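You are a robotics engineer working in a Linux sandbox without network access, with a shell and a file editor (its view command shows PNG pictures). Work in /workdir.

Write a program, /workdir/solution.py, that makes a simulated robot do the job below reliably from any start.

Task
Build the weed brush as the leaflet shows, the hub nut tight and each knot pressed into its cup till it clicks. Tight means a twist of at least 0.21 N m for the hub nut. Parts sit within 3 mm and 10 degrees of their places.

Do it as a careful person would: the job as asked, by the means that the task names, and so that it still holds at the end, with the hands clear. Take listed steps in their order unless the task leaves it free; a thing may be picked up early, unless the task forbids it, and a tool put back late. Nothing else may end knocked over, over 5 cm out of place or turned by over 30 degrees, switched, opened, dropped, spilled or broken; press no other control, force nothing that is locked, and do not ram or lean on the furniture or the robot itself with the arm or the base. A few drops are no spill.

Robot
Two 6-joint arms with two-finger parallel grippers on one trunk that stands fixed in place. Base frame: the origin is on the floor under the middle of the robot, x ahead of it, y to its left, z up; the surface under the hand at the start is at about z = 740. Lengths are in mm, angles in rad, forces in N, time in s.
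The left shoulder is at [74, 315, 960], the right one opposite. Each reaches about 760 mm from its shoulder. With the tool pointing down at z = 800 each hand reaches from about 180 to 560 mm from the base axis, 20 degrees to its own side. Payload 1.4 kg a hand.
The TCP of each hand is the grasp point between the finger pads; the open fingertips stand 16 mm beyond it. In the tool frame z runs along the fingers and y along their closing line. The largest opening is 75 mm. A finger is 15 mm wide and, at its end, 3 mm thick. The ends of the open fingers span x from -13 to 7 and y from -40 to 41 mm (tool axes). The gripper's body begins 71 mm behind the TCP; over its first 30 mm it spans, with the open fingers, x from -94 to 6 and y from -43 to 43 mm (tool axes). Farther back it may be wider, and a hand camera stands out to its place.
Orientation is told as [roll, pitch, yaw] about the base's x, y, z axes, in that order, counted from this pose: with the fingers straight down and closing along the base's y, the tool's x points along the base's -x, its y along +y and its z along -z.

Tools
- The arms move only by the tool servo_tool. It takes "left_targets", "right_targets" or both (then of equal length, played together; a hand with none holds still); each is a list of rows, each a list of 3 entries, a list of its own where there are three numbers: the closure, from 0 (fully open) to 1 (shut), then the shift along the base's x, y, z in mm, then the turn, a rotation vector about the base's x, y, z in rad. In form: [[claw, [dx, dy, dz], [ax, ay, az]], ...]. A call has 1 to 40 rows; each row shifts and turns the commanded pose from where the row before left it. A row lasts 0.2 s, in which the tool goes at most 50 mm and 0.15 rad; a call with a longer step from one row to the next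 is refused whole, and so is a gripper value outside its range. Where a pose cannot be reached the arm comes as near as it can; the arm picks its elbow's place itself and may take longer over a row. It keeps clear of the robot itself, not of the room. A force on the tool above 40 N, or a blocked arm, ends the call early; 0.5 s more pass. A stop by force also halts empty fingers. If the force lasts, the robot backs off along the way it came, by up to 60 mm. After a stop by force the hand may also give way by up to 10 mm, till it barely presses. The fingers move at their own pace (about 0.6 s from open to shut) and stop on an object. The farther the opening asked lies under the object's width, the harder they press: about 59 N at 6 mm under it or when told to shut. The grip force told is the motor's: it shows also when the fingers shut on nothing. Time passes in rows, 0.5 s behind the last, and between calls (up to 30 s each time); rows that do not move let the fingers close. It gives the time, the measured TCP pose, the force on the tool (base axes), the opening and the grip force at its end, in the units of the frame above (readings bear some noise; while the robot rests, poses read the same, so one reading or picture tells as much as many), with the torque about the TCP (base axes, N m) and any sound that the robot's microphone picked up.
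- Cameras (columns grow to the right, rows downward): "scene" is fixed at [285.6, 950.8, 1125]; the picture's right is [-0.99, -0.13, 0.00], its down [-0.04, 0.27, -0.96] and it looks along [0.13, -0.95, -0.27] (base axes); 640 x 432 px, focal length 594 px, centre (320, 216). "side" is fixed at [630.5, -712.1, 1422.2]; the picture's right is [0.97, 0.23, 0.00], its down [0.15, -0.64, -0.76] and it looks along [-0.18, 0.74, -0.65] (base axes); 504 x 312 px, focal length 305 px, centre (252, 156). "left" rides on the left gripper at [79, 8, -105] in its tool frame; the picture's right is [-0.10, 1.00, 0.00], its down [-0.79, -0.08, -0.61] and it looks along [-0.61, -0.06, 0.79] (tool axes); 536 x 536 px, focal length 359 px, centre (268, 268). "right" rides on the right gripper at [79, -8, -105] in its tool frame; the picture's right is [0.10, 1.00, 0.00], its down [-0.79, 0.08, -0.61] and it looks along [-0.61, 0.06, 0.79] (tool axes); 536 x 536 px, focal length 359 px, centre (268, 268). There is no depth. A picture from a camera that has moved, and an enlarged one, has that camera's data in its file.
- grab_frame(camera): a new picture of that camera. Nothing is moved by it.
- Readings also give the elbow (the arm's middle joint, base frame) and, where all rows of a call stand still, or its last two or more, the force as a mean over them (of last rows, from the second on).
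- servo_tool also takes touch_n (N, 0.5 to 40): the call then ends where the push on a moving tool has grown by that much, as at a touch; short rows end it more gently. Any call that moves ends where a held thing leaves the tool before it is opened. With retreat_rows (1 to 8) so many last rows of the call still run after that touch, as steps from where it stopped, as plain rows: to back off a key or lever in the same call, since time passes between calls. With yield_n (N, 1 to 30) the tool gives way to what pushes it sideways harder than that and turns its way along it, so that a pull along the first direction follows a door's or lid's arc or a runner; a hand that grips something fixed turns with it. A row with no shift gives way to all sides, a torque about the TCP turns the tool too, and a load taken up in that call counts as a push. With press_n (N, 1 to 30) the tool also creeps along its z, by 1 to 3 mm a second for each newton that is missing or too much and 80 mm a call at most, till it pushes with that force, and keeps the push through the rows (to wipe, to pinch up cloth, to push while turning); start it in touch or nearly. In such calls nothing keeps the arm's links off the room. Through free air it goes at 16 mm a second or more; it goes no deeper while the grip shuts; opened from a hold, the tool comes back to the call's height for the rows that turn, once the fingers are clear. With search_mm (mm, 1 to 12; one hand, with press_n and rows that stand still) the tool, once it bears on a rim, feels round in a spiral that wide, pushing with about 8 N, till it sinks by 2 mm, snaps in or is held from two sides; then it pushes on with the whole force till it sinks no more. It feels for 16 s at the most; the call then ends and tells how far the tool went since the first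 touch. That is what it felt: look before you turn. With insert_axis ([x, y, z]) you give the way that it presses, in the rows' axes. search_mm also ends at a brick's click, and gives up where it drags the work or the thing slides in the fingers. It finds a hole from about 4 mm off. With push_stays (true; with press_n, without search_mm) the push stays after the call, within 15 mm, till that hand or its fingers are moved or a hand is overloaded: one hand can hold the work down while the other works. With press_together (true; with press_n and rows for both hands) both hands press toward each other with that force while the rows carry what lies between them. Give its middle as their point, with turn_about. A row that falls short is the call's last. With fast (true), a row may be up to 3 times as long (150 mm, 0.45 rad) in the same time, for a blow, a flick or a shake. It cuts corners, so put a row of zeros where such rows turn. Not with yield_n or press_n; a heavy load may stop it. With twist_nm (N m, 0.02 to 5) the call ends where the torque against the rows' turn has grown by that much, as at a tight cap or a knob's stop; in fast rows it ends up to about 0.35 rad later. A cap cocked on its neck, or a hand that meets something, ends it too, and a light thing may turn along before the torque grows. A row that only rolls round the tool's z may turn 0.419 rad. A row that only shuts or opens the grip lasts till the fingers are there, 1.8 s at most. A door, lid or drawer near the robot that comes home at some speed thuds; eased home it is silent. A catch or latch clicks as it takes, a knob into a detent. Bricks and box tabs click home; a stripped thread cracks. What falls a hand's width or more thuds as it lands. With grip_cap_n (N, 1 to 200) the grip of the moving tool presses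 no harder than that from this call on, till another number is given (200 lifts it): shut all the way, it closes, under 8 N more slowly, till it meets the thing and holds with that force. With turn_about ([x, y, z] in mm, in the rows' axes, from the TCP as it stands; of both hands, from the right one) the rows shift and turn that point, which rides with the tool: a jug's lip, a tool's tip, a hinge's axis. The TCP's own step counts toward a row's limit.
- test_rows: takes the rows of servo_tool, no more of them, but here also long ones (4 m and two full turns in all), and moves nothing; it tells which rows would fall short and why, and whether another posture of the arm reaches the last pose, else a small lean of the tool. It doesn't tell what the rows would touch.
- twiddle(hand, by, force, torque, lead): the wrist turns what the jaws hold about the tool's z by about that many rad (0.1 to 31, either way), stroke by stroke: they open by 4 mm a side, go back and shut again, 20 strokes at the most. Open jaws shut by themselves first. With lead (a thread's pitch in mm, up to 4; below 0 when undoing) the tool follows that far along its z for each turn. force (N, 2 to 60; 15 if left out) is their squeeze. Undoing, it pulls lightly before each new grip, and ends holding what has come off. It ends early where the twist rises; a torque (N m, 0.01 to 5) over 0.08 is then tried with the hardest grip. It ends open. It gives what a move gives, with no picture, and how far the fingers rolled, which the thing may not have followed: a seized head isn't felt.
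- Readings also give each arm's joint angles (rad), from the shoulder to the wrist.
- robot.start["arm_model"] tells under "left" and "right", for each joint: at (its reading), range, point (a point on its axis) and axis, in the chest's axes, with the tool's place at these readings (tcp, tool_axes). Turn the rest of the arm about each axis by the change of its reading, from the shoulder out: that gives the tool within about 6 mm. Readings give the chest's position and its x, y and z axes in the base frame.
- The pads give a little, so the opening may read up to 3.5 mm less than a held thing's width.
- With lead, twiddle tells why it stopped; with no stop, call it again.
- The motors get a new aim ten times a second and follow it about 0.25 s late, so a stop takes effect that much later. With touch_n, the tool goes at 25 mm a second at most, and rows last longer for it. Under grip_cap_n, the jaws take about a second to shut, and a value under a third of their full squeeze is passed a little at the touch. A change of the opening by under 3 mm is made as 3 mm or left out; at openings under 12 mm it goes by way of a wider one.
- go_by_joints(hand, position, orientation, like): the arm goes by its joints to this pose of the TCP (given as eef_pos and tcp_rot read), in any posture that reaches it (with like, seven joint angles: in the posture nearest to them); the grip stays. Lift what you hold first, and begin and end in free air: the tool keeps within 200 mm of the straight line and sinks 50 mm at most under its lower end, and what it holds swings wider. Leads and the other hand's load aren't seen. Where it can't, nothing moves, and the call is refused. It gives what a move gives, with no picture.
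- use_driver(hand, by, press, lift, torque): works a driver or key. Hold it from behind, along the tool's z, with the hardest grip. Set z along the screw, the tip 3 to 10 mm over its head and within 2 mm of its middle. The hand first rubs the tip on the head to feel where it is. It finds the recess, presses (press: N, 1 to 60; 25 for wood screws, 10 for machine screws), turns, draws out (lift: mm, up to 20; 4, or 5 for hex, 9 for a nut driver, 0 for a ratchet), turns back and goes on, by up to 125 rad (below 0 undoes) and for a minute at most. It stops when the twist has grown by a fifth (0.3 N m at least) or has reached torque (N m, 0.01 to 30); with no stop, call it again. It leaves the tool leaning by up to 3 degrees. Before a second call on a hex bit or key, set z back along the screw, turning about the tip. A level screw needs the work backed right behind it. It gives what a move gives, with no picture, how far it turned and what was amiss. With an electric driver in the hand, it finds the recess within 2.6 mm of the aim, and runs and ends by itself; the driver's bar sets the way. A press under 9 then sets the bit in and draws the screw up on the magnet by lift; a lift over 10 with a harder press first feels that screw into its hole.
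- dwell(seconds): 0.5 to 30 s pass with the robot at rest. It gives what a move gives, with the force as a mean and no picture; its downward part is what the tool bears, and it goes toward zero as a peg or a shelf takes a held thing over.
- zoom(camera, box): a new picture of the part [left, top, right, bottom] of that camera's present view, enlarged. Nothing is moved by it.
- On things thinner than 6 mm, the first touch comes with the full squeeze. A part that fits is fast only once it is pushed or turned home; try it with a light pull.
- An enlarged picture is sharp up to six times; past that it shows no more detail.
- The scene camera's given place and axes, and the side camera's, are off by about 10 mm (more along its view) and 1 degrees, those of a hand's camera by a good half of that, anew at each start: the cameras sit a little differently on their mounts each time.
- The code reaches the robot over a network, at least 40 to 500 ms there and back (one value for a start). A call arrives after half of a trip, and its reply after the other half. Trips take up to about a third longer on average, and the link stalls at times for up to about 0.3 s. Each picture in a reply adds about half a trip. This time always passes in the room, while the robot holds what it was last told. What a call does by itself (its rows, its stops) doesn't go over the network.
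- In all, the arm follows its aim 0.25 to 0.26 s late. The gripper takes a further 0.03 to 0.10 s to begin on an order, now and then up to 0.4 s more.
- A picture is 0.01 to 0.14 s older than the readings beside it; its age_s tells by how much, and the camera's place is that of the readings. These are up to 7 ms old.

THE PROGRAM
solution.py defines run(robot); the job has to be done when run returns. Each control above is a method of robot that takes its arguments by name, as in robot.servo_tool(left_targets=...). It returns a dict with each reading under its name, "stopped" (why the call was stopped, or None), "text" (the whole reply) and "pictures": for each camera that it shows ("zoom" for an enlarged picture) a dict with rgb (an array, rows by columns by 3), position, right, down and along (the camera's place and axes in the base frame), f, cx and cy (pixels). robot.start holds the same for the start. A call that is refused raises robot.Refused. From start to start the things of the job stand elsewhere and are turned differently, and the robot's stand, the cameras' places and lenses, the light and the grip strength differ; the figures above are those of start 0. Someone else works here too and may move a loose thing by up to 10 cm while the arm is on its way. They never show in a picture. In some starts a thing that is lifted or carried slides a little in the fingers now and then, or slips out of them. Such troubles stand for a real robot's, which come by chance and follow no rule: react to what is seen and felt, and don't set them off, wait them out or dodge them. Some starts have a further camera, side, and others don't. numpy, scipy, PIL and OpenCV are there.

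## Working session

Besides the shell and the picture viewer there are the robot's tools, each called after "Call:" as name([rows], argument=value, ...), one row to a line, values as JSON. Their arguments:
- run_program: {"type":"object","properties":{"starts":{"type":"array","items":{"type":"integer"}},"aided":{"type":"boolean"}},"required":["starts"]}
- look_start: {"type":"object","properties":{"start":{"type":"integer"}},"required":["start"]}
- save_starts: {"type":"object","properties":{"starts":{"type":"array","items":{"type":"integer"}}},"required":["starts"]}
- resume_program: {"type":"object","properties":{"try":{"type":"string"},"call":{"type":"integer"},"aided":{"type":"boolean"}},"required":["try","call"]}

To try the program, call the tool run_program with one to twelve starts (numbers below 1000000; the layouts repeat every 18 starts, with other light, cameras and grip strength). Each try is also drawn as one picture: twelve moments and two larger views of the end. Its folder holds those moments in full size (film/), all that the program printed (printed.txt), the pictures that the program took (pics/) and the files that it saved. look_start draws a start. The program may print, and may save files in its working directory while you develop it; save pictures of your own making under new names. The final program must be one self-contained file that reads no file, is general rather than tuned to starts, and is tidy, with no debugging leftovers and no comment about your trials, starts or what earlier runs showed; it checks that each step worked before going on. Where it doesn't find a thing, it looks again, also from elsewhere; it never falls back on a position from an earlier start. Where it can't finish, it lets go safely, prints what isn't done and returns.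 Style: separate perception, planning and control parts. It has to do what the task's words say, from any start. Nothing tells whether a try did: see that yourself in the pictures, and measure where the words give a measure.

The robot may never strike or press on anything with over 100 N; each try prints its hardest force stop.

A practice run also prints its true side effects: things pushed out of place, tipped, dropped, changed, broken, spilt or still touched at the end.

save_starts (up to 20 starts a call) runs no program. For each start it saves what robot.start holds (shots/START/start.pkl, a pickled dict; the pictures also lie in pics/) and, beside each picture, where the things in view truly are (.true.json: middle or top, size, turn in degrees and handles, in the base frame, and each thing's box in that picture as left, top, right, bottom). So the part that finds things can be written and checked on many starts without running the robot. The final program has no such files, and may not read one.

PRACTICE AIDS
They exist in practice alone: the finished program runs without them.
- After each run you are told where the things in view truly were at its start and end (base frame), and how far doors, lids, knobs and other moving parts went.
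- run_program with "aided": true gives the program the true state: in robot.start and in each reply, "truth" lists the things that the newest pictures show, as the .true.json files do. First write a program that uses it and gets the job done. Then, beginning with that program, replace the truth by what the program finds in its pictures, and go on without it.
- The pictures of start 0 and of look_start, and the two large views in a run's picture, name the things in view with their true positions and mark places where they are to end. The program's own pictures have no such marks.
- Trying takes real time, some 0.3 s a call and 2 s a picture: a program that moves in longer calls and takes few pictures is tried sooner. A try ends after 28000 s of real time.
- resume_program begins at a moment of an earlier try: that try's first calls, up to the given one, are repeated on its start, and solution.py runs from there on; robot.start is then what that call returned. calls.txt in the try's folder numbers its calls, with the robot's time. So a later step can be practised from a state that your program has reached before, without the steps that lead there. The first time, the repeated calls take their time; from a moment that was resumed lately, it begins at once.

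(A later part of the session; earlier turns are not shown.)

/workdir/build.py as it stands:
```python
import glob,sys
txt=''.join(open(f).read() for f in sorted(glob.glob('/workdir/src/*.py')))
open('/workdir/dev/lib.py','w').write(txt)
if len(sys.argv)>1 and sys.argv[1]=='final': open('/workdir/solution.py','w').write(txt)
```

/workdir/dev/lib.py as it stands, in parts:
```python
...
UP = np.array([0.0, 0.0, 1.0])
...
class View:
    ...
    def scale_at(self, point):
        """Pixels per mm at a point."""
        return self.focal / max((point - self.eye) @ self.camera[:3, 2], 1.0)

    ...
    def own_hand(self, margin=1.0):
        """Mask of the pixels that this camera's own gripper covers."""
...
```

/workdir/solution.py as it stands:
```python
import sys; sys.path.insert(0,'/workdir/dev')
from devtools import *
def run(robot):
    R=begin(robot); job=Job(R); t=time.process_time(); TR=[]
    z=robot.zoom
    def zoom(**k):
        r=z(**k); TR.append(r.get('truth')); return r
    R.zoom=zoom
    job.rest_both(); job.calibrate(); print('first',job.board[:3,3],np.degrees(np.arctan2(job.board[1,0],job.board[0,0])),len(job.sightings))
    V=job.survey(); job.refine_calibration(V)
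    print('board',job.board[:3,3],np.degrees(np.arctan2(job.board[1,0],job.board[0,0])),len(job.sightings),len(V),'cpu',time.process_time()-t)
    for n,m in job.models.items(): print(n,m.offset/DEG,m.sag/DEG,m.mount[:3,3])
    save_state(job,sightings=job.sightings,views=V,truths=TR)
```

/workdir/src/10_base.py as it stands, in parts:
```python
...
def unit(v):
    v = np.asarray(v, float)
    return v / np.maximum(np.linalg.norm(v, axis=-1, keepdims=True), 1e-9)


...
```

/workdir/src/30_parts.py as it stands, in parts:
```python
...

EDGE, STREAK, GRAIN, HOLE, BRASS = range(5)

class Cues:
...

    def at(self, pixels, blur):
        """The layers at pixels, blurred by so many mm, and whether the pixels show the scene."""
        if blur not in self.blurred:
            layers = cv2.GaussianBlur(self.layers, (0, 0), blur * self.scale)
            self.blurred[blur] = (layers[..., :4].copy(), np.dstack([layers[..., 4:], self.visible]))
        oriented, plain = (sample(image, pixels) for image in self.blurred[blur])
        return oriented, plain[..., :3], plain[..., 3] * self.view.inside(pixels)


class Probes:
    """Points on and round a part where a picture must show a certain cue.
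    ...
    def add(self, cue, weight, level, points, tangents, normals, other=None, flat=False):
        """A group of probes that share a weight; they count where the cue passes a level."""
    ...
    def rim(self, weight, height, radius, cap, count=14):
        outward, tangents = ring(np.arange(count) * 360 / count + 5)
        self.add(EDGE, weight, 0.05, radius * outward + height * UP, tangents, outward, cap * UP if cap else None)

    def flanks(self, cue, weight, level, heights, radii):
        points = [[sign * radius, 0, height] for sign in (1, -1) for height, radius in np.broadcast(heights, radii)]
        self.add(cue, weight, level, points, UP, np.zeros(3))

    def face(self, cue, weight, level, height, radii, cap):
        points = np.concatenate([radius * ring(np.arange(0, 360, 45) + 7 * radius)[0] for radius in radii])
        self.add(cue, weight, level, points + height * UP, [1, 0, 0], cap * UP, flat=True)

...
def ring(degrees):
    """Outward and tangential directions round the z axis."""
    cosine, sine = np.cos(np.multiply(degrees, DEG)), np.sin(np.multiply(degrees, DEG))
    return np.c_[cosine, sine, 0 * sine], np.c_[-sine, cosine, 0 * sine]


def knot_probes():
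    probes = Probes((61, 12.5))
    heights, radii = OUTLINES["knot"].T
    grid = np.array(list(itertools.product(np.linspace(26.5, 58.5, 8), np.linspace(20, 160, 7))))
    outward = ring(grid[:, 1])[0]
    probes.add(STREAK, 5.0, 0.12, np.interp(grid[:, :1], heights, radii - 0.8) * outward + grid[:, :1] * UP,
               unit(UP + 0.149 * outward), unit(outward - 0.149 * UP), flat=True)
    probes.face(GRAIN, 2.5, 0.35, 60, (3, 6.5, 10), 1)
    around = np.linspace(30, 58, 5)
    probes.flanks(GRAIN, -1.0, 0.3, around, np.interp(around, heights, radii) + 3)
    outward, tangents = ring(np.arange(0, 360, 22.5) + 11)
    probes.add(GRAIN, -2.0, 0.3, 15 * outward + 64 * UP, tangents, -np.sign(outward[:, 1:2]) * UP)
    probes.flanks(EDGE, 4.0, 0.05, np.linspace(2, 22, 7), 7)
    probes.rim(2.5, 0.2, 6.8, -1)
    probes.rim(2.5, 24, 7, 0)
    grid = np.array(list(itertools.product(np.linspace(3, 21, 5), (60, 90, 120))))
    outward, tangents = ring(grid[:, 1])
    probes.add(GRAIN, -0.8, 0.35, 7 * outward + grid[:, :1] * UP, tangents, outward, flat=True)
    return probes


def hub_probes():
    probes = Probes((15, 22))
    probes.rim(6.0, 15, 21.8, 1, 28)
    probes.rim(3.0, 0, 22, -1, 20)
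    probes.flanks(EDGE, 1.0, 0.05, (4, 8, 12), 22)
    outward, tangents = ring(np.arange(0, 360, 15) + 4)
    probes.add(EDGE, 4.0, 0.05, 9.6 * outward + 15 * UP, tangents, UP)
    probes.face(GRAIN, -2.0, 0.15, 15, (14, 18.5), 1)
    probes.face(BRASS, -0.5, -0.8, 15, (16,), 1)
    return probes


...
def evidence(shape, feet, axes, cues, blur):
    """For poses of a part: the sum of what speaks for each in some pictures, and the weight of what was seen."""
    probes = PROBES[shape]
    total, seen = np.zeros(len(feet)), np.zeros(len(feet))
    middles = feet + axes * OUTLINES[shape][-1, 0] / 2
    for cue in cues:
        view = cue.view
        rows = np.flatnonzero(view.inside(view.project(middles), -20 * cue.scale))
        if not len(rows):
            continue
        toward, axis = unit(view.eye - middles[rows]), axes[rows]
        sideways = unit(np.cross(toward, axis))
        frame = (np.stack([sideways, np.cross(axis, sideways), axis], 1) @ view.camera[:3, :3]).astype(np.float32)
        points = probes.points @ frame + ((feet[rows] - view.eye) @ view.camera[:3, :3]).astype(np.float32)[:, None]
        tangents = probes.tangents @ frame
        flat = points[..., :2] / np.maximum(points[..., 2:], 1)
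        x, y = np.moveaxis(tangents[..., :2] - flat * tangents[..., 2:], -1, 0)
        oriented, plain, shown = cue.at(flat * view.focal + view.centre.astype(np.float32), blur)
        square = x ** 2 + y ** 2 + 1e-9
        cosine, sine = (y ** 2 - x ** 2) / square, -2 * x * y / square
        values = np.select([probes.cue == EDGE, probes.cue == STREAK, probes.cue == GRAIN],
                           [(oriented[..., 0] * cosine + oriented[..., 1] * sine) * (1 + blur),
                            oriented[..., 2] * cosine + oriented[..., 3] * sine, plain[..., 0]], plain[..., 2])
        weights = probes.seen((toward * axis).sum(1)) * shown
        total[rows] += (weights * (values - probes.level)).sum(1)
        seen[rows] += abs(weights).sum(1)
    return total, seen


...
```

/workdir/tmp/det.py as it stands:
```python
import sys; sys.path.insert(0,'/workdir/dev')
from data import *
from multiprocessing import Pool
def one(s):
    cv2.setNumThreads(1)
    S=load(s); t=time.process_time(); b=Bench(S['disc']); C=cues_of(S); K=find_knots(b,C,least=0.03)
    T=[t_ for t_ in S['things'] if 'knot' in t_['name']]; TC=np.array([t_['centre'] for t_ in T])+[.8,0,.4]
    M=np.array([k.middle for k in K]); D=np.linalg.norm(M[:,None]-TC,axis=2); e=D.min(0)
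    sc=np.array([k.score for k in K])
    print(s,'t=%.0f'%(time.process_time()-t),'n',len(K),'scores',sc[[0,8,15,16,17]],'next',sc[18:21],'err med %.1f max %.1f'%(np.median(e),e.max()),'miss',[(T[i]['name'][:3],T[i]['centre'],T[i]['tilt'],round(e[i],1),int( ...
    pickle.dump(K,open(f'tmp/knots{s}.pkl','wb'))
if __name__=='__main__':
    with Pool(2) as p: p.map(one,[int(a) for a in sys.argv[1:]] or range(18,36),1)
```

View /workdir/tmp/a.png

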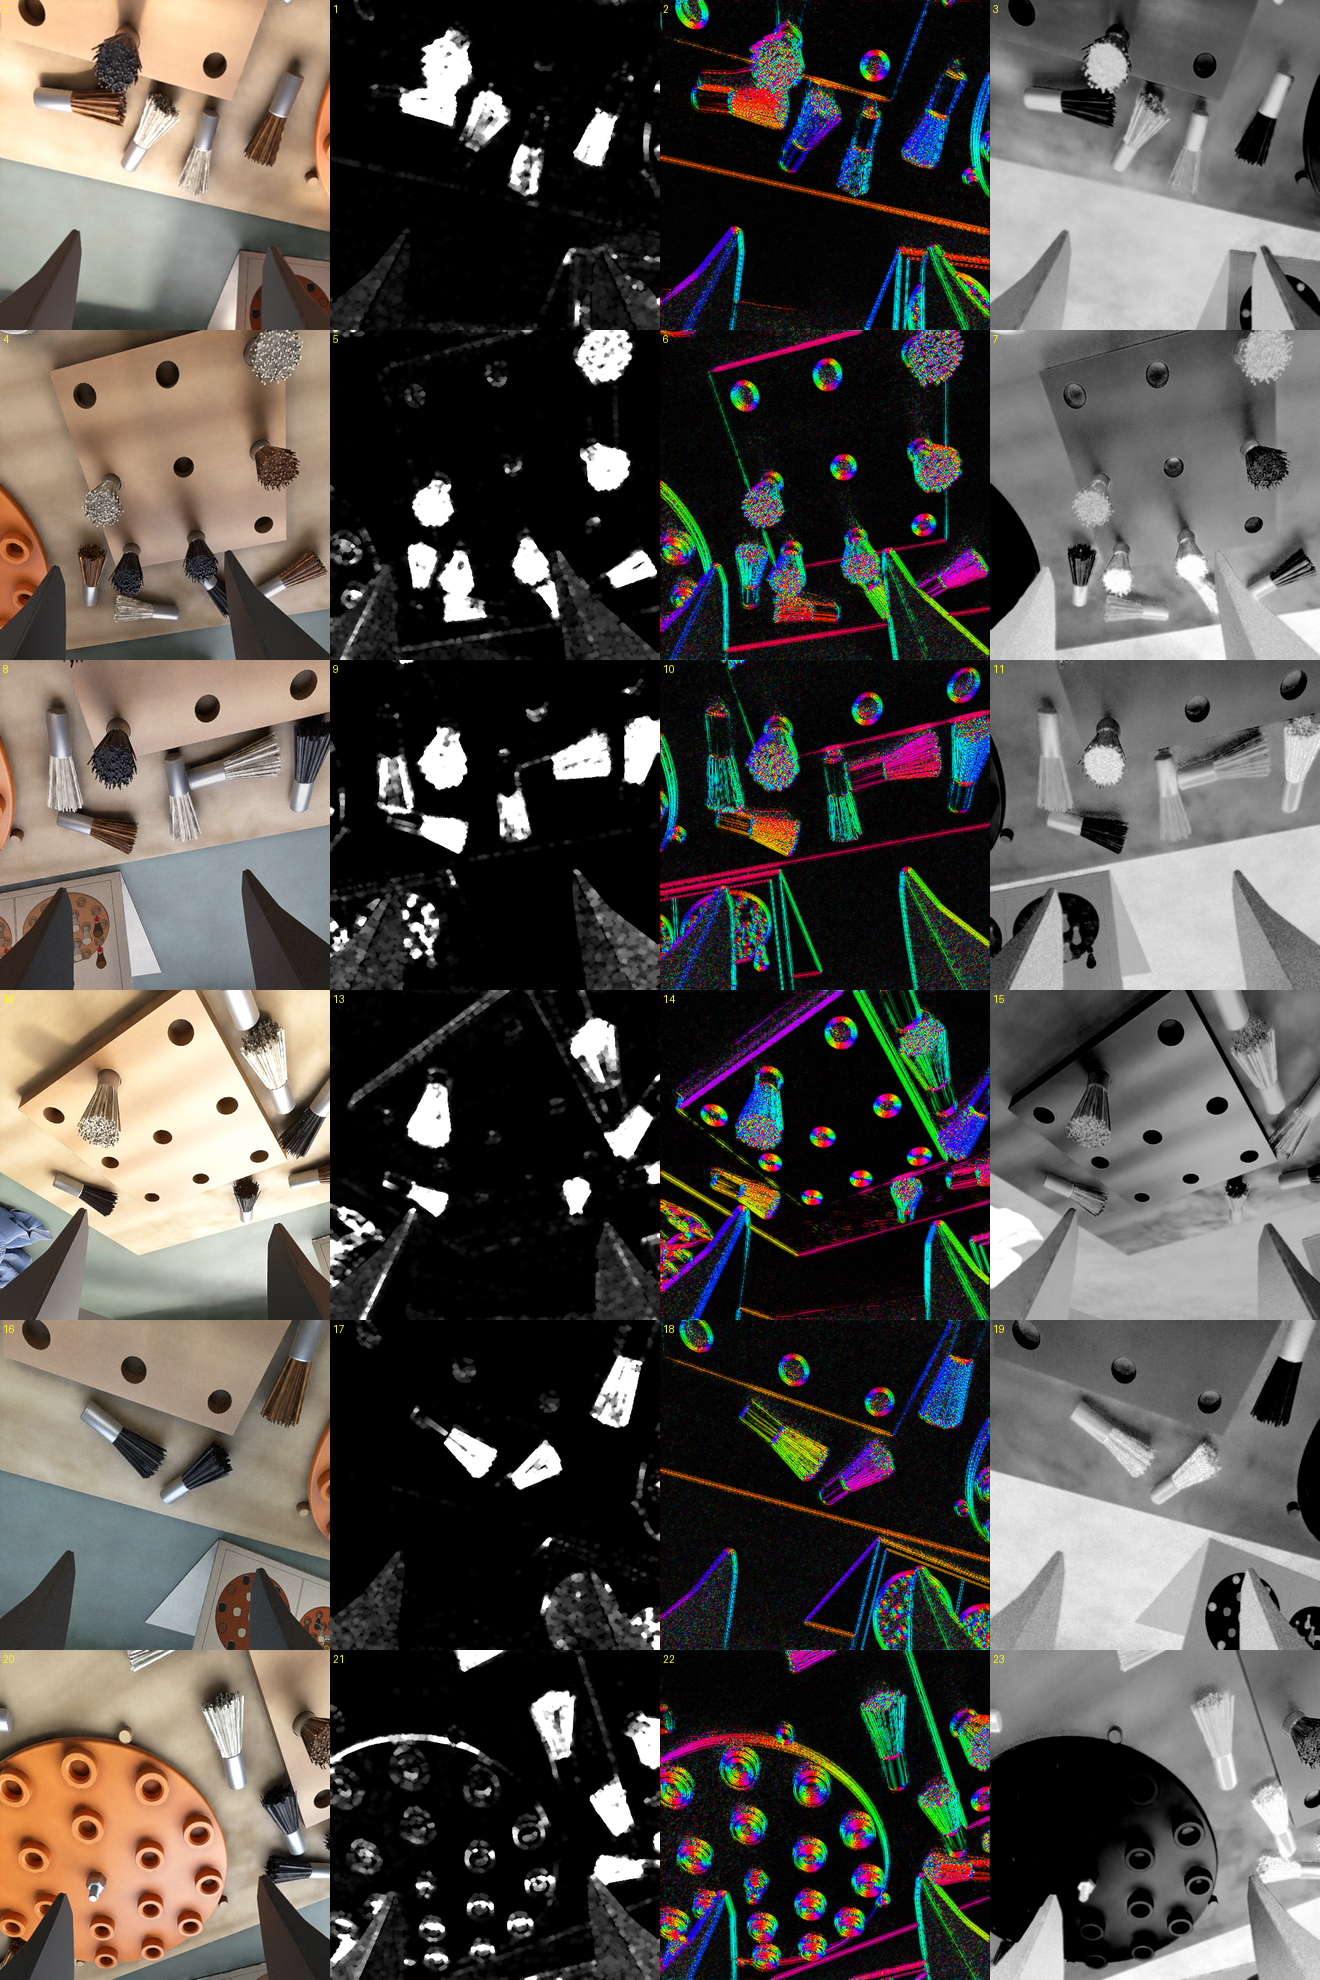

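```bash
cd /workdir; python3 - <<'E'
p='src/30_parts.py'; t=open(p).read()
old=t[t.index('EDGE, STREAK'):t.index('    def at(self, pixels, blur)')]
new='''EDGE, STREAK, GRAIN, STEEL, BRASS = range(5)


class Cues:
    """What each pixel of a view tells: sharp edges, the bristles' grain and streaks, and the metals' colours."""

    def __init__(self, view, near, hidden=None):
        self.view, self.scale = view, view.scale_at(near)
        self.visible = ((view.own_hand(1.5) if hidden is None else hidden) == 0).astype(np.float32)
        logs = view.logs(max(0.22 * self.scale, 0.55))
        red, green, blue = np.moveaxis(logs, -1, 0)
        light = logs.mean(-1)
        relief = self.shaped(light, cv2.MORPH_CLOSE, 3.2) - self.shaped(light, cv2.MORPH_OPEN, 3.2)
        noise = min(np.percentile(relief[self.visible > 0], 30), 0.03)
        relief = self.shaped(self.shaped(relief, cv2.MORPH_CLOSE, 1.5), cv2.MORPH_OPEN, 3.5)
        grain = np.clip((relief - 2 * noise) / (0.09 + 2 * noise), 0, 1)
        tones = np.stack([light, 2 * (blue - red), 2 * (green - (red + blue) / 2)], -1)
        dx, dy = (cv2.Sobel(tones, -1, *order) * (self.scale / 8) for order in ((1, 0), (0, 1)))
        power, cosine, sine = dx ** 2 + dy ** 2 + 1e-9, dx ** 2 - dy ** 2, 2 * dx * dy
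        sharp = self.shaped(np.sqrt(power.sum(-1)), cv2.MORPH_TOPHAT, 3.0)
        edge = sharp / (sharp + 0.08 + 3 * noise) * (1 - self.shaped(grain, cv2.MORPH_ERODE, 3.0)) / power.sum(-1)
        streak = grain / (power[..., 0] + 0.001)
        steel = np.tanh((blue - red - cv2.GaussianBlur(blue - red, (0, 0), 9 * self.scale)) / 0.2)
        brass = np.clip((green - blue - 0.6 * (red - green) - 0.3) / 0.3, -1, 1)
        self.layers = np.stack([cosine.sum(-1) * edge, sine.sum(-1) * edge, cosine[..., 0] * streak,
                                sine[..., 0] * streak, grain, steel, brass], -1)
        self.blurred = {}

    def shaped(self, image, operation, size):
        """A morphological operation with a disc so many mm wide."""
        disc = cv2.getStructuringElement(cv2.MORPH_ELLIPSE, (int(size * self.scale) | 1,) * 2)
        return cv2.morphologyEx(image, operation, disc)

'''
t=t.replace(old,new)
t=t.replace('''probes.cue == GRAIN],
                           [(oriented[..., 0] * cosine + oriented[..., 1] * sine) * (1 + blur),
                            oriented[..., 2] * cosine + oriented[..., 3] * sine, plain[..., 0]], plain[..., 2])''','''probes.cue == GRAIN, probes.cue == STEEL],
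                           [(oriented[..., 0] * cosine + oriented[..., 1] * sine) * (1 + blur),
                            oriented[..., 2] * cosine + oriented[..., 3] * sine, plain[..., 0], plain[..., 1]],
                           plain[..., 2])''')
old=t[t.index('def knot_probes'):t.index('def hub_probes')]
new='''def knot_probes():
    probes = Probes((61, 13))
    outline = ([24, 61], [7, 13])
    grid = np.array(list(itertools.product(np.linspace(26.5, 57.5, 7), np.linspace(25, 155, 6))))
    outward = ring(grid[:, 1])[0]
    points = (np.interp(grid[:, :1], *outline) - 0.5) * outward + grid[:, :1] * UP
    for cue, weight, level in ((STREAK, 3.0, 0.15), (GRAIN, 3.0, 0.45)):
        probes.add(cue, weight, level, points, unit(UP + 0.16 * outward), unit(outward - 0.16 * UP), flat=True)
    probes.face(GRAIN, 2.5, 0.45, 59.5, (4, 10), 1)
    around = np.linspace(30, 58, 5)
    probes.flanks(GRAIN, -1.5, 0.2, around, np.interp(around, *outline) + 3)
    outward, tangents = ring(np.arange(0, 360, 22.5) + 11)
    probes.add(GRAIN, -3.0, 0.2, 15.5 * outward + 63 * UP, tangents, -np.sign(outward[:, 1:2]) * UP)
    heights = np.linspace(2, 22, 6)
    probes.flanks(EDGE, 3.0, 0.08, heights, 7)
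    probes.flanks(STEEL, 1.5, 0.1, heights, 5.8)
    probes.flanks(STEEL, -1.5, -0.1, heights, 8.2)
    probes.rim(2.5, 0.2, 6.8, -1)
    probes.rim(2.5, 24, 7, 0)
    grid = np.array(list(itertools.product(np.linspace(1.5, 22, 5), (70, 110))))
    outward, tangents = ring(grid[:, 1])
    for cue, weight, level in ((GRAIN, -1.5, 0.1), (STEEL, 0.8, 0.15)):
        probes.add(cue, weight, level, 7 * outward + grid[:, :1] * UP, tangents, outward, flat=True)
    return probes


'''
t=t.replace(old,new)
open(p,'w').write(t)
E
python3 build.py; sed -i 's/round(e\[i\],1)/float(round(e[i],1))/; s/T\[i\]\[.centre.\],T/[int(x) for x in T[i]["centre"]],T/' tmp/det.py; time ./py tmp/det.py 18 19 20 34
```

```text
19 t=18 n 41 scores [0.33 0.22 0.13 0.12 0.11] next [0.11 0.1  0.1 ] err med 2.8 max 48.7 miss [('whi', [410, -165, 779], 0, 5.8, 20), ('whi', [410, -221, 779], 0, 3.8, 14), ('bro', [470, 337, 779], 0, 5.7, 27), ('bro', [470, -221, 779], 0, 14.3, 17), ('bro', [401, -360, 758], 85, 3.2, 1), ('bla', [530, 225, 779], 0, 48.7, 12), ('bla', [470, 225, 780], 0, 10.8, 18)]
18 t=21 n 48 scores [0.3  0.22 0.16 0.15 0.15] next [0.15 0.15 0.15] err med 4.9 max 14.5 miss [('whi', [600, 222, 758], 85, 3.0, 4), ('whi', [470, 224, 779], 0, 10.7, 19), ('whi', [410, 337, 779], 0, 6.4, 20), ('whi', [580, -171, 758], 85, 2.7, 15), ('whi', [410, -221, 779], 0, 14.1, 17), ('whi', [619, -129, 758], 85, 3.4, 5), ('bro', [591, 357, 758], 85, 3.2, 1), ('bro', [470, 337, 779], 0, 8.1, 23), ('bro', [470, -165, 779], 0, 8.4, 25), ('bro', [353, -330, 758], 85, 3.2, 3), ('bla', [530, 225, 779], 0, 14.5, 14), ('bla', [530, 281, 779], 0, 10.2, 13)]
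20 t=18 n 42 scores [0.35 0.26 0.19 0.17 0.17] next [0.12 0.11 0.11] err med 3.2 max 53.2 miss [('whi', [534, 245, 758], 85, 3.6, 13), ('whi', [541, -249, 758], 85, 2.8, 15), ('whi', [542, -204, 758], 85, 23.7, 17), ('whi', [402, -365, 758], 85, 3.5, 8), ('bro', [331, 190, 779], 0, 53.2, 7), ('bro', [323, 288, 758], 85, 4.4, 0), ('bro', [503, -161, 758], 85, 2.7, 12), ('bla', [420, 288, 779], 0, 6.0, 30), ('bla', [480, 231, 779], 0, 9.3, 25)]
34 t=22 n 42 scores [0.34 0.23 0.16 0.15 0.15] next [0.15 0.14 0.13] err med 4.1 max 14.8 miss [('whi', [343, 25, 779], 0, 6.7, 15), ('whi', [303, 64, 779], 0, 8.2, 19), ('whi', [385, 67, 779], 0, 14.8, 20), ('whi', [634, -186, 758], 85, 4.7, 21), ('whi', [658, -291, 779], 0, 10.2, 25), ('whi', [541, -313, 754], 75, 3.6, 14), ('bro', [346, 107, 779], 0, 14.1, 11), ('bro', [382, 230, 758], 85, 2.8, 0), ('bro', [715, -99, 758], 85, 3.5, 6), ('bla', [428, 110, 779], 0, 12.8, 9), ('bla', [422, 208, 758], 85, 2.6, 2)]
real	0m43.286s
user	1m15.495s
sys	0m3.524s
```

```bash
cd /workdir && ls -la . src dev tmp | head -150
```

```text
.:
total 56
drwxr-xr-x  9 agent agent 4096 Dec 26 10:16 .
drwxr-xr-x 22 root  root  4096 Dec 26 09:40 ..
-rw-r--r--  1 agent agent  224 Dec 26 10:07 build.py
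drwxr-xr-x  3 agent agent 4096 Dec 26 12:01 dev
-rw-r--r--  1 agent agent  740 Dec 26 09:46 mont.py
drwxr-xr-x  2 agent agent 4096 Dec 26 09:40 pics
-rwxr-xr-x  1 agent agent   88 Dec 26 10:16 py
drwxr-xr-x 44 agent agent 4096 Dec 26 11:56 runs
drwxr-xr-x 20 agent agent 4096 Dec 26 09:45 shots
-rw-r--r--  1 agent agent  726 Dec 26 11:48 solution.py
drwxr-xr-x  2 agent agent 4096 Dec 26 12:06 src
drwxr-xr-x  3 agent agent 4096 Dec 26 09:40 start0
drwxr-xr-x  2 agent agent 4096 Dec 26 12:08 tmp

dev:
total 96
drwxr-xr-x 3 agent agent  4096 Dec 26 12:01 .
drwxr-xr-x 9 agent agent  4096 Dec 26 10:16 ..
drwxr-xr-x 2 agent agent  4096 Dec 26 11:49 __pycache__
-rw-r--r-- 1 agent agent  1429 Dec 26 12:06 data.py
-rw-r--r-- 1 agent agent  3257 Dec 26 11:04 devtools.py
-rw-r--r-- 1 agent agent  2706 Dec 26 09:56 disc0.py
-rw-r--r-- 1 agent agent  2542 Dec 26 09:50 kin.py
-rw-r--r-- 1 agent agent 62427 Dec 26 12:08 lib.py
-rw-r--r-- 1 agent agent   841 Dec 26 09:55 vis0.py

src:
total 80
drwxr-xr-x 2 agent agent  4096 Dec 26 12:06 .
drwxr-xr-x 9 agent agent  4096 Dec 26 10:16 ..
-rw-r--r-- 1 agent agent 10405 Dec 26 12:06 10_base.py
-rw-r--r-- 1 agent agent  5664 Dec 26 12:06 15_bench.py
-rw-r--r-- 1 agent agent 18552 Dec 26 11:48 20_view.py
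-rw-r--r-- 1 agent agent 15817 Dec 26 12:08 30_parts.py
-rw-r--r-- 1 agent agent  2310 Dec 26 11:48 40_plan.py
-rw-r--r-- 1 agent agent  6065 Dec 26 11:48 60_control.py
-rw-r--r-- 1 agent agent  3614 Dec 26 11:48 80_job.py

tmp:
total 326484
drwxr-xr-x 2 agent agent     4096 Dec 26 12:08 .
drwxr-xr-x 9 agent agent     4096 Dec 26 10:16 ..
-rw-r--r-- 1 agent agent  3546037 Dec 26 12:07 a.png
-rw-r--r-- 1 agent agent  2012182 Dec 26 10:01 b.png
-rw-r--r-- 1 agent agent  1973155 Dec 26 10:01 c.png
-rw-r--r-- 1 agent agent 98402130 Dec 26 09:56 cal.pkl
-rw-r--r-- 1 agent agent 29143884 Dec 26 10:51 cal0.pkl
-rw-r--r-- 1 agent agent 29167409 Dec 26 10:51 cal1.pkl
-rw-r--r-- 1 agent agent 29226013 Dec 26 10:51 cal10.pkl
-rw-r--r-- 1 agent agent 27488570 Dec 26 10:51 cal16.pkl
-rw-r--r-- 1 agent agent 29232977 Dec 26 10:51 cal2.pkl
-rw-r--r-- 1 agent agent     1580 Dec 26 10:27 cal2.py
-rw-r--r-- 1 agent agent 29228472 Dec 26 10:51 cal3.pkl
-rw-r--r-- 1 agent agent     2232 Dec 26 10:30 cal3.py
-rw-r--r-- 1 agent agent      843 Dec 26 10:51 cal4.py
-rw-r--r-- 1 agent agent      676 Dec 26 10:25 chk.py
-rw-r--r-- 1 agent agent      962 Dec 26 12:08 det.py
-rw-r--r-- 1 agent agent      602 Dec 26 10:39 e.py
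-rw-r--r-- 1 agent agent 12077347 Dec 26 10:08 edges.pkl
-rw-r--r-- 1 agent agent     1097 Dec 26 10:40 err.py
-rw-r--r-- 1 agent agent     1694 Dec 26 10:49 err2.py
-rw-r--r-- 1 agent agent     1144 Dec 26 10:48 err3.py
-rw-r--r-- 1 agent agent     2478 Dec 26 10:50 err4.py
-rw-r--r-- 1 agent agent     2205 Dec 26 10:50 err5.py
-rw-r--r-- 1 agent agent    68153 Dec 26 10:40 errs.pkl
-rw-r--r-- 1 agent agent    47540 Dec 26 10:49 errs2.pkl
-rw-r--r-- 1 agent agent     1155 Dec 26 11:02 feat.py
-rw-r--r-- 1 agent agent  4311655 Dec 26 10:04 fing.pkl
-rw-r--r-- 1 agent agent      796 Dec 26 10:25 holes.py
-rw-r--r-- 1 agent agent     7932 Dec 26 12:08 knots18.pkl
-rw-r--r-- 1 agent agent     6805 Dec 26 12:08 knots19.pkl
-rw-r--r-- 1 agent agent     6966 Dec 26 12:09 knots20.pkl
-rw-r--r-- 1 agent agent     6966 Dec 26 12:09 knots34.pkl
-rw-r--r-- 1 agent agent   817742 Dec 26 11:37 m.png
-rw-r--r-- 1 agent agent     2199 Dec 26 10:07 model0.pkl
-rw-r--r-- 1 agent agent     2199 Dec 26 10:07 model1.pkl
-rw-r--r-- 1 agent agent     2199 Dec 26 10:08 model3.pkl
-rw-r--r-- 1 agent agent     1810 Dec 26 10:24 pin.py
-rw-r--r-- 1 agent agent 18701356 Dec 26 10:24 pin1.pkl
-rw-r--r-- 1 agent agent 18721885 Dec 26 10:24 pin3.pkl
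-rw-r--r-- 1 agent agent      630 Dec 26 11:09 stroke.py
-rw-r--r-- 1 agent agent     1264 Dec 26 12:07 t.py
-rw-r--r-- 1 agent agent     2407 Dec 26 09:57 t2.py
-rw-r--r-- 1 agent agent      721 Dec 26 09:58 t3.py
```

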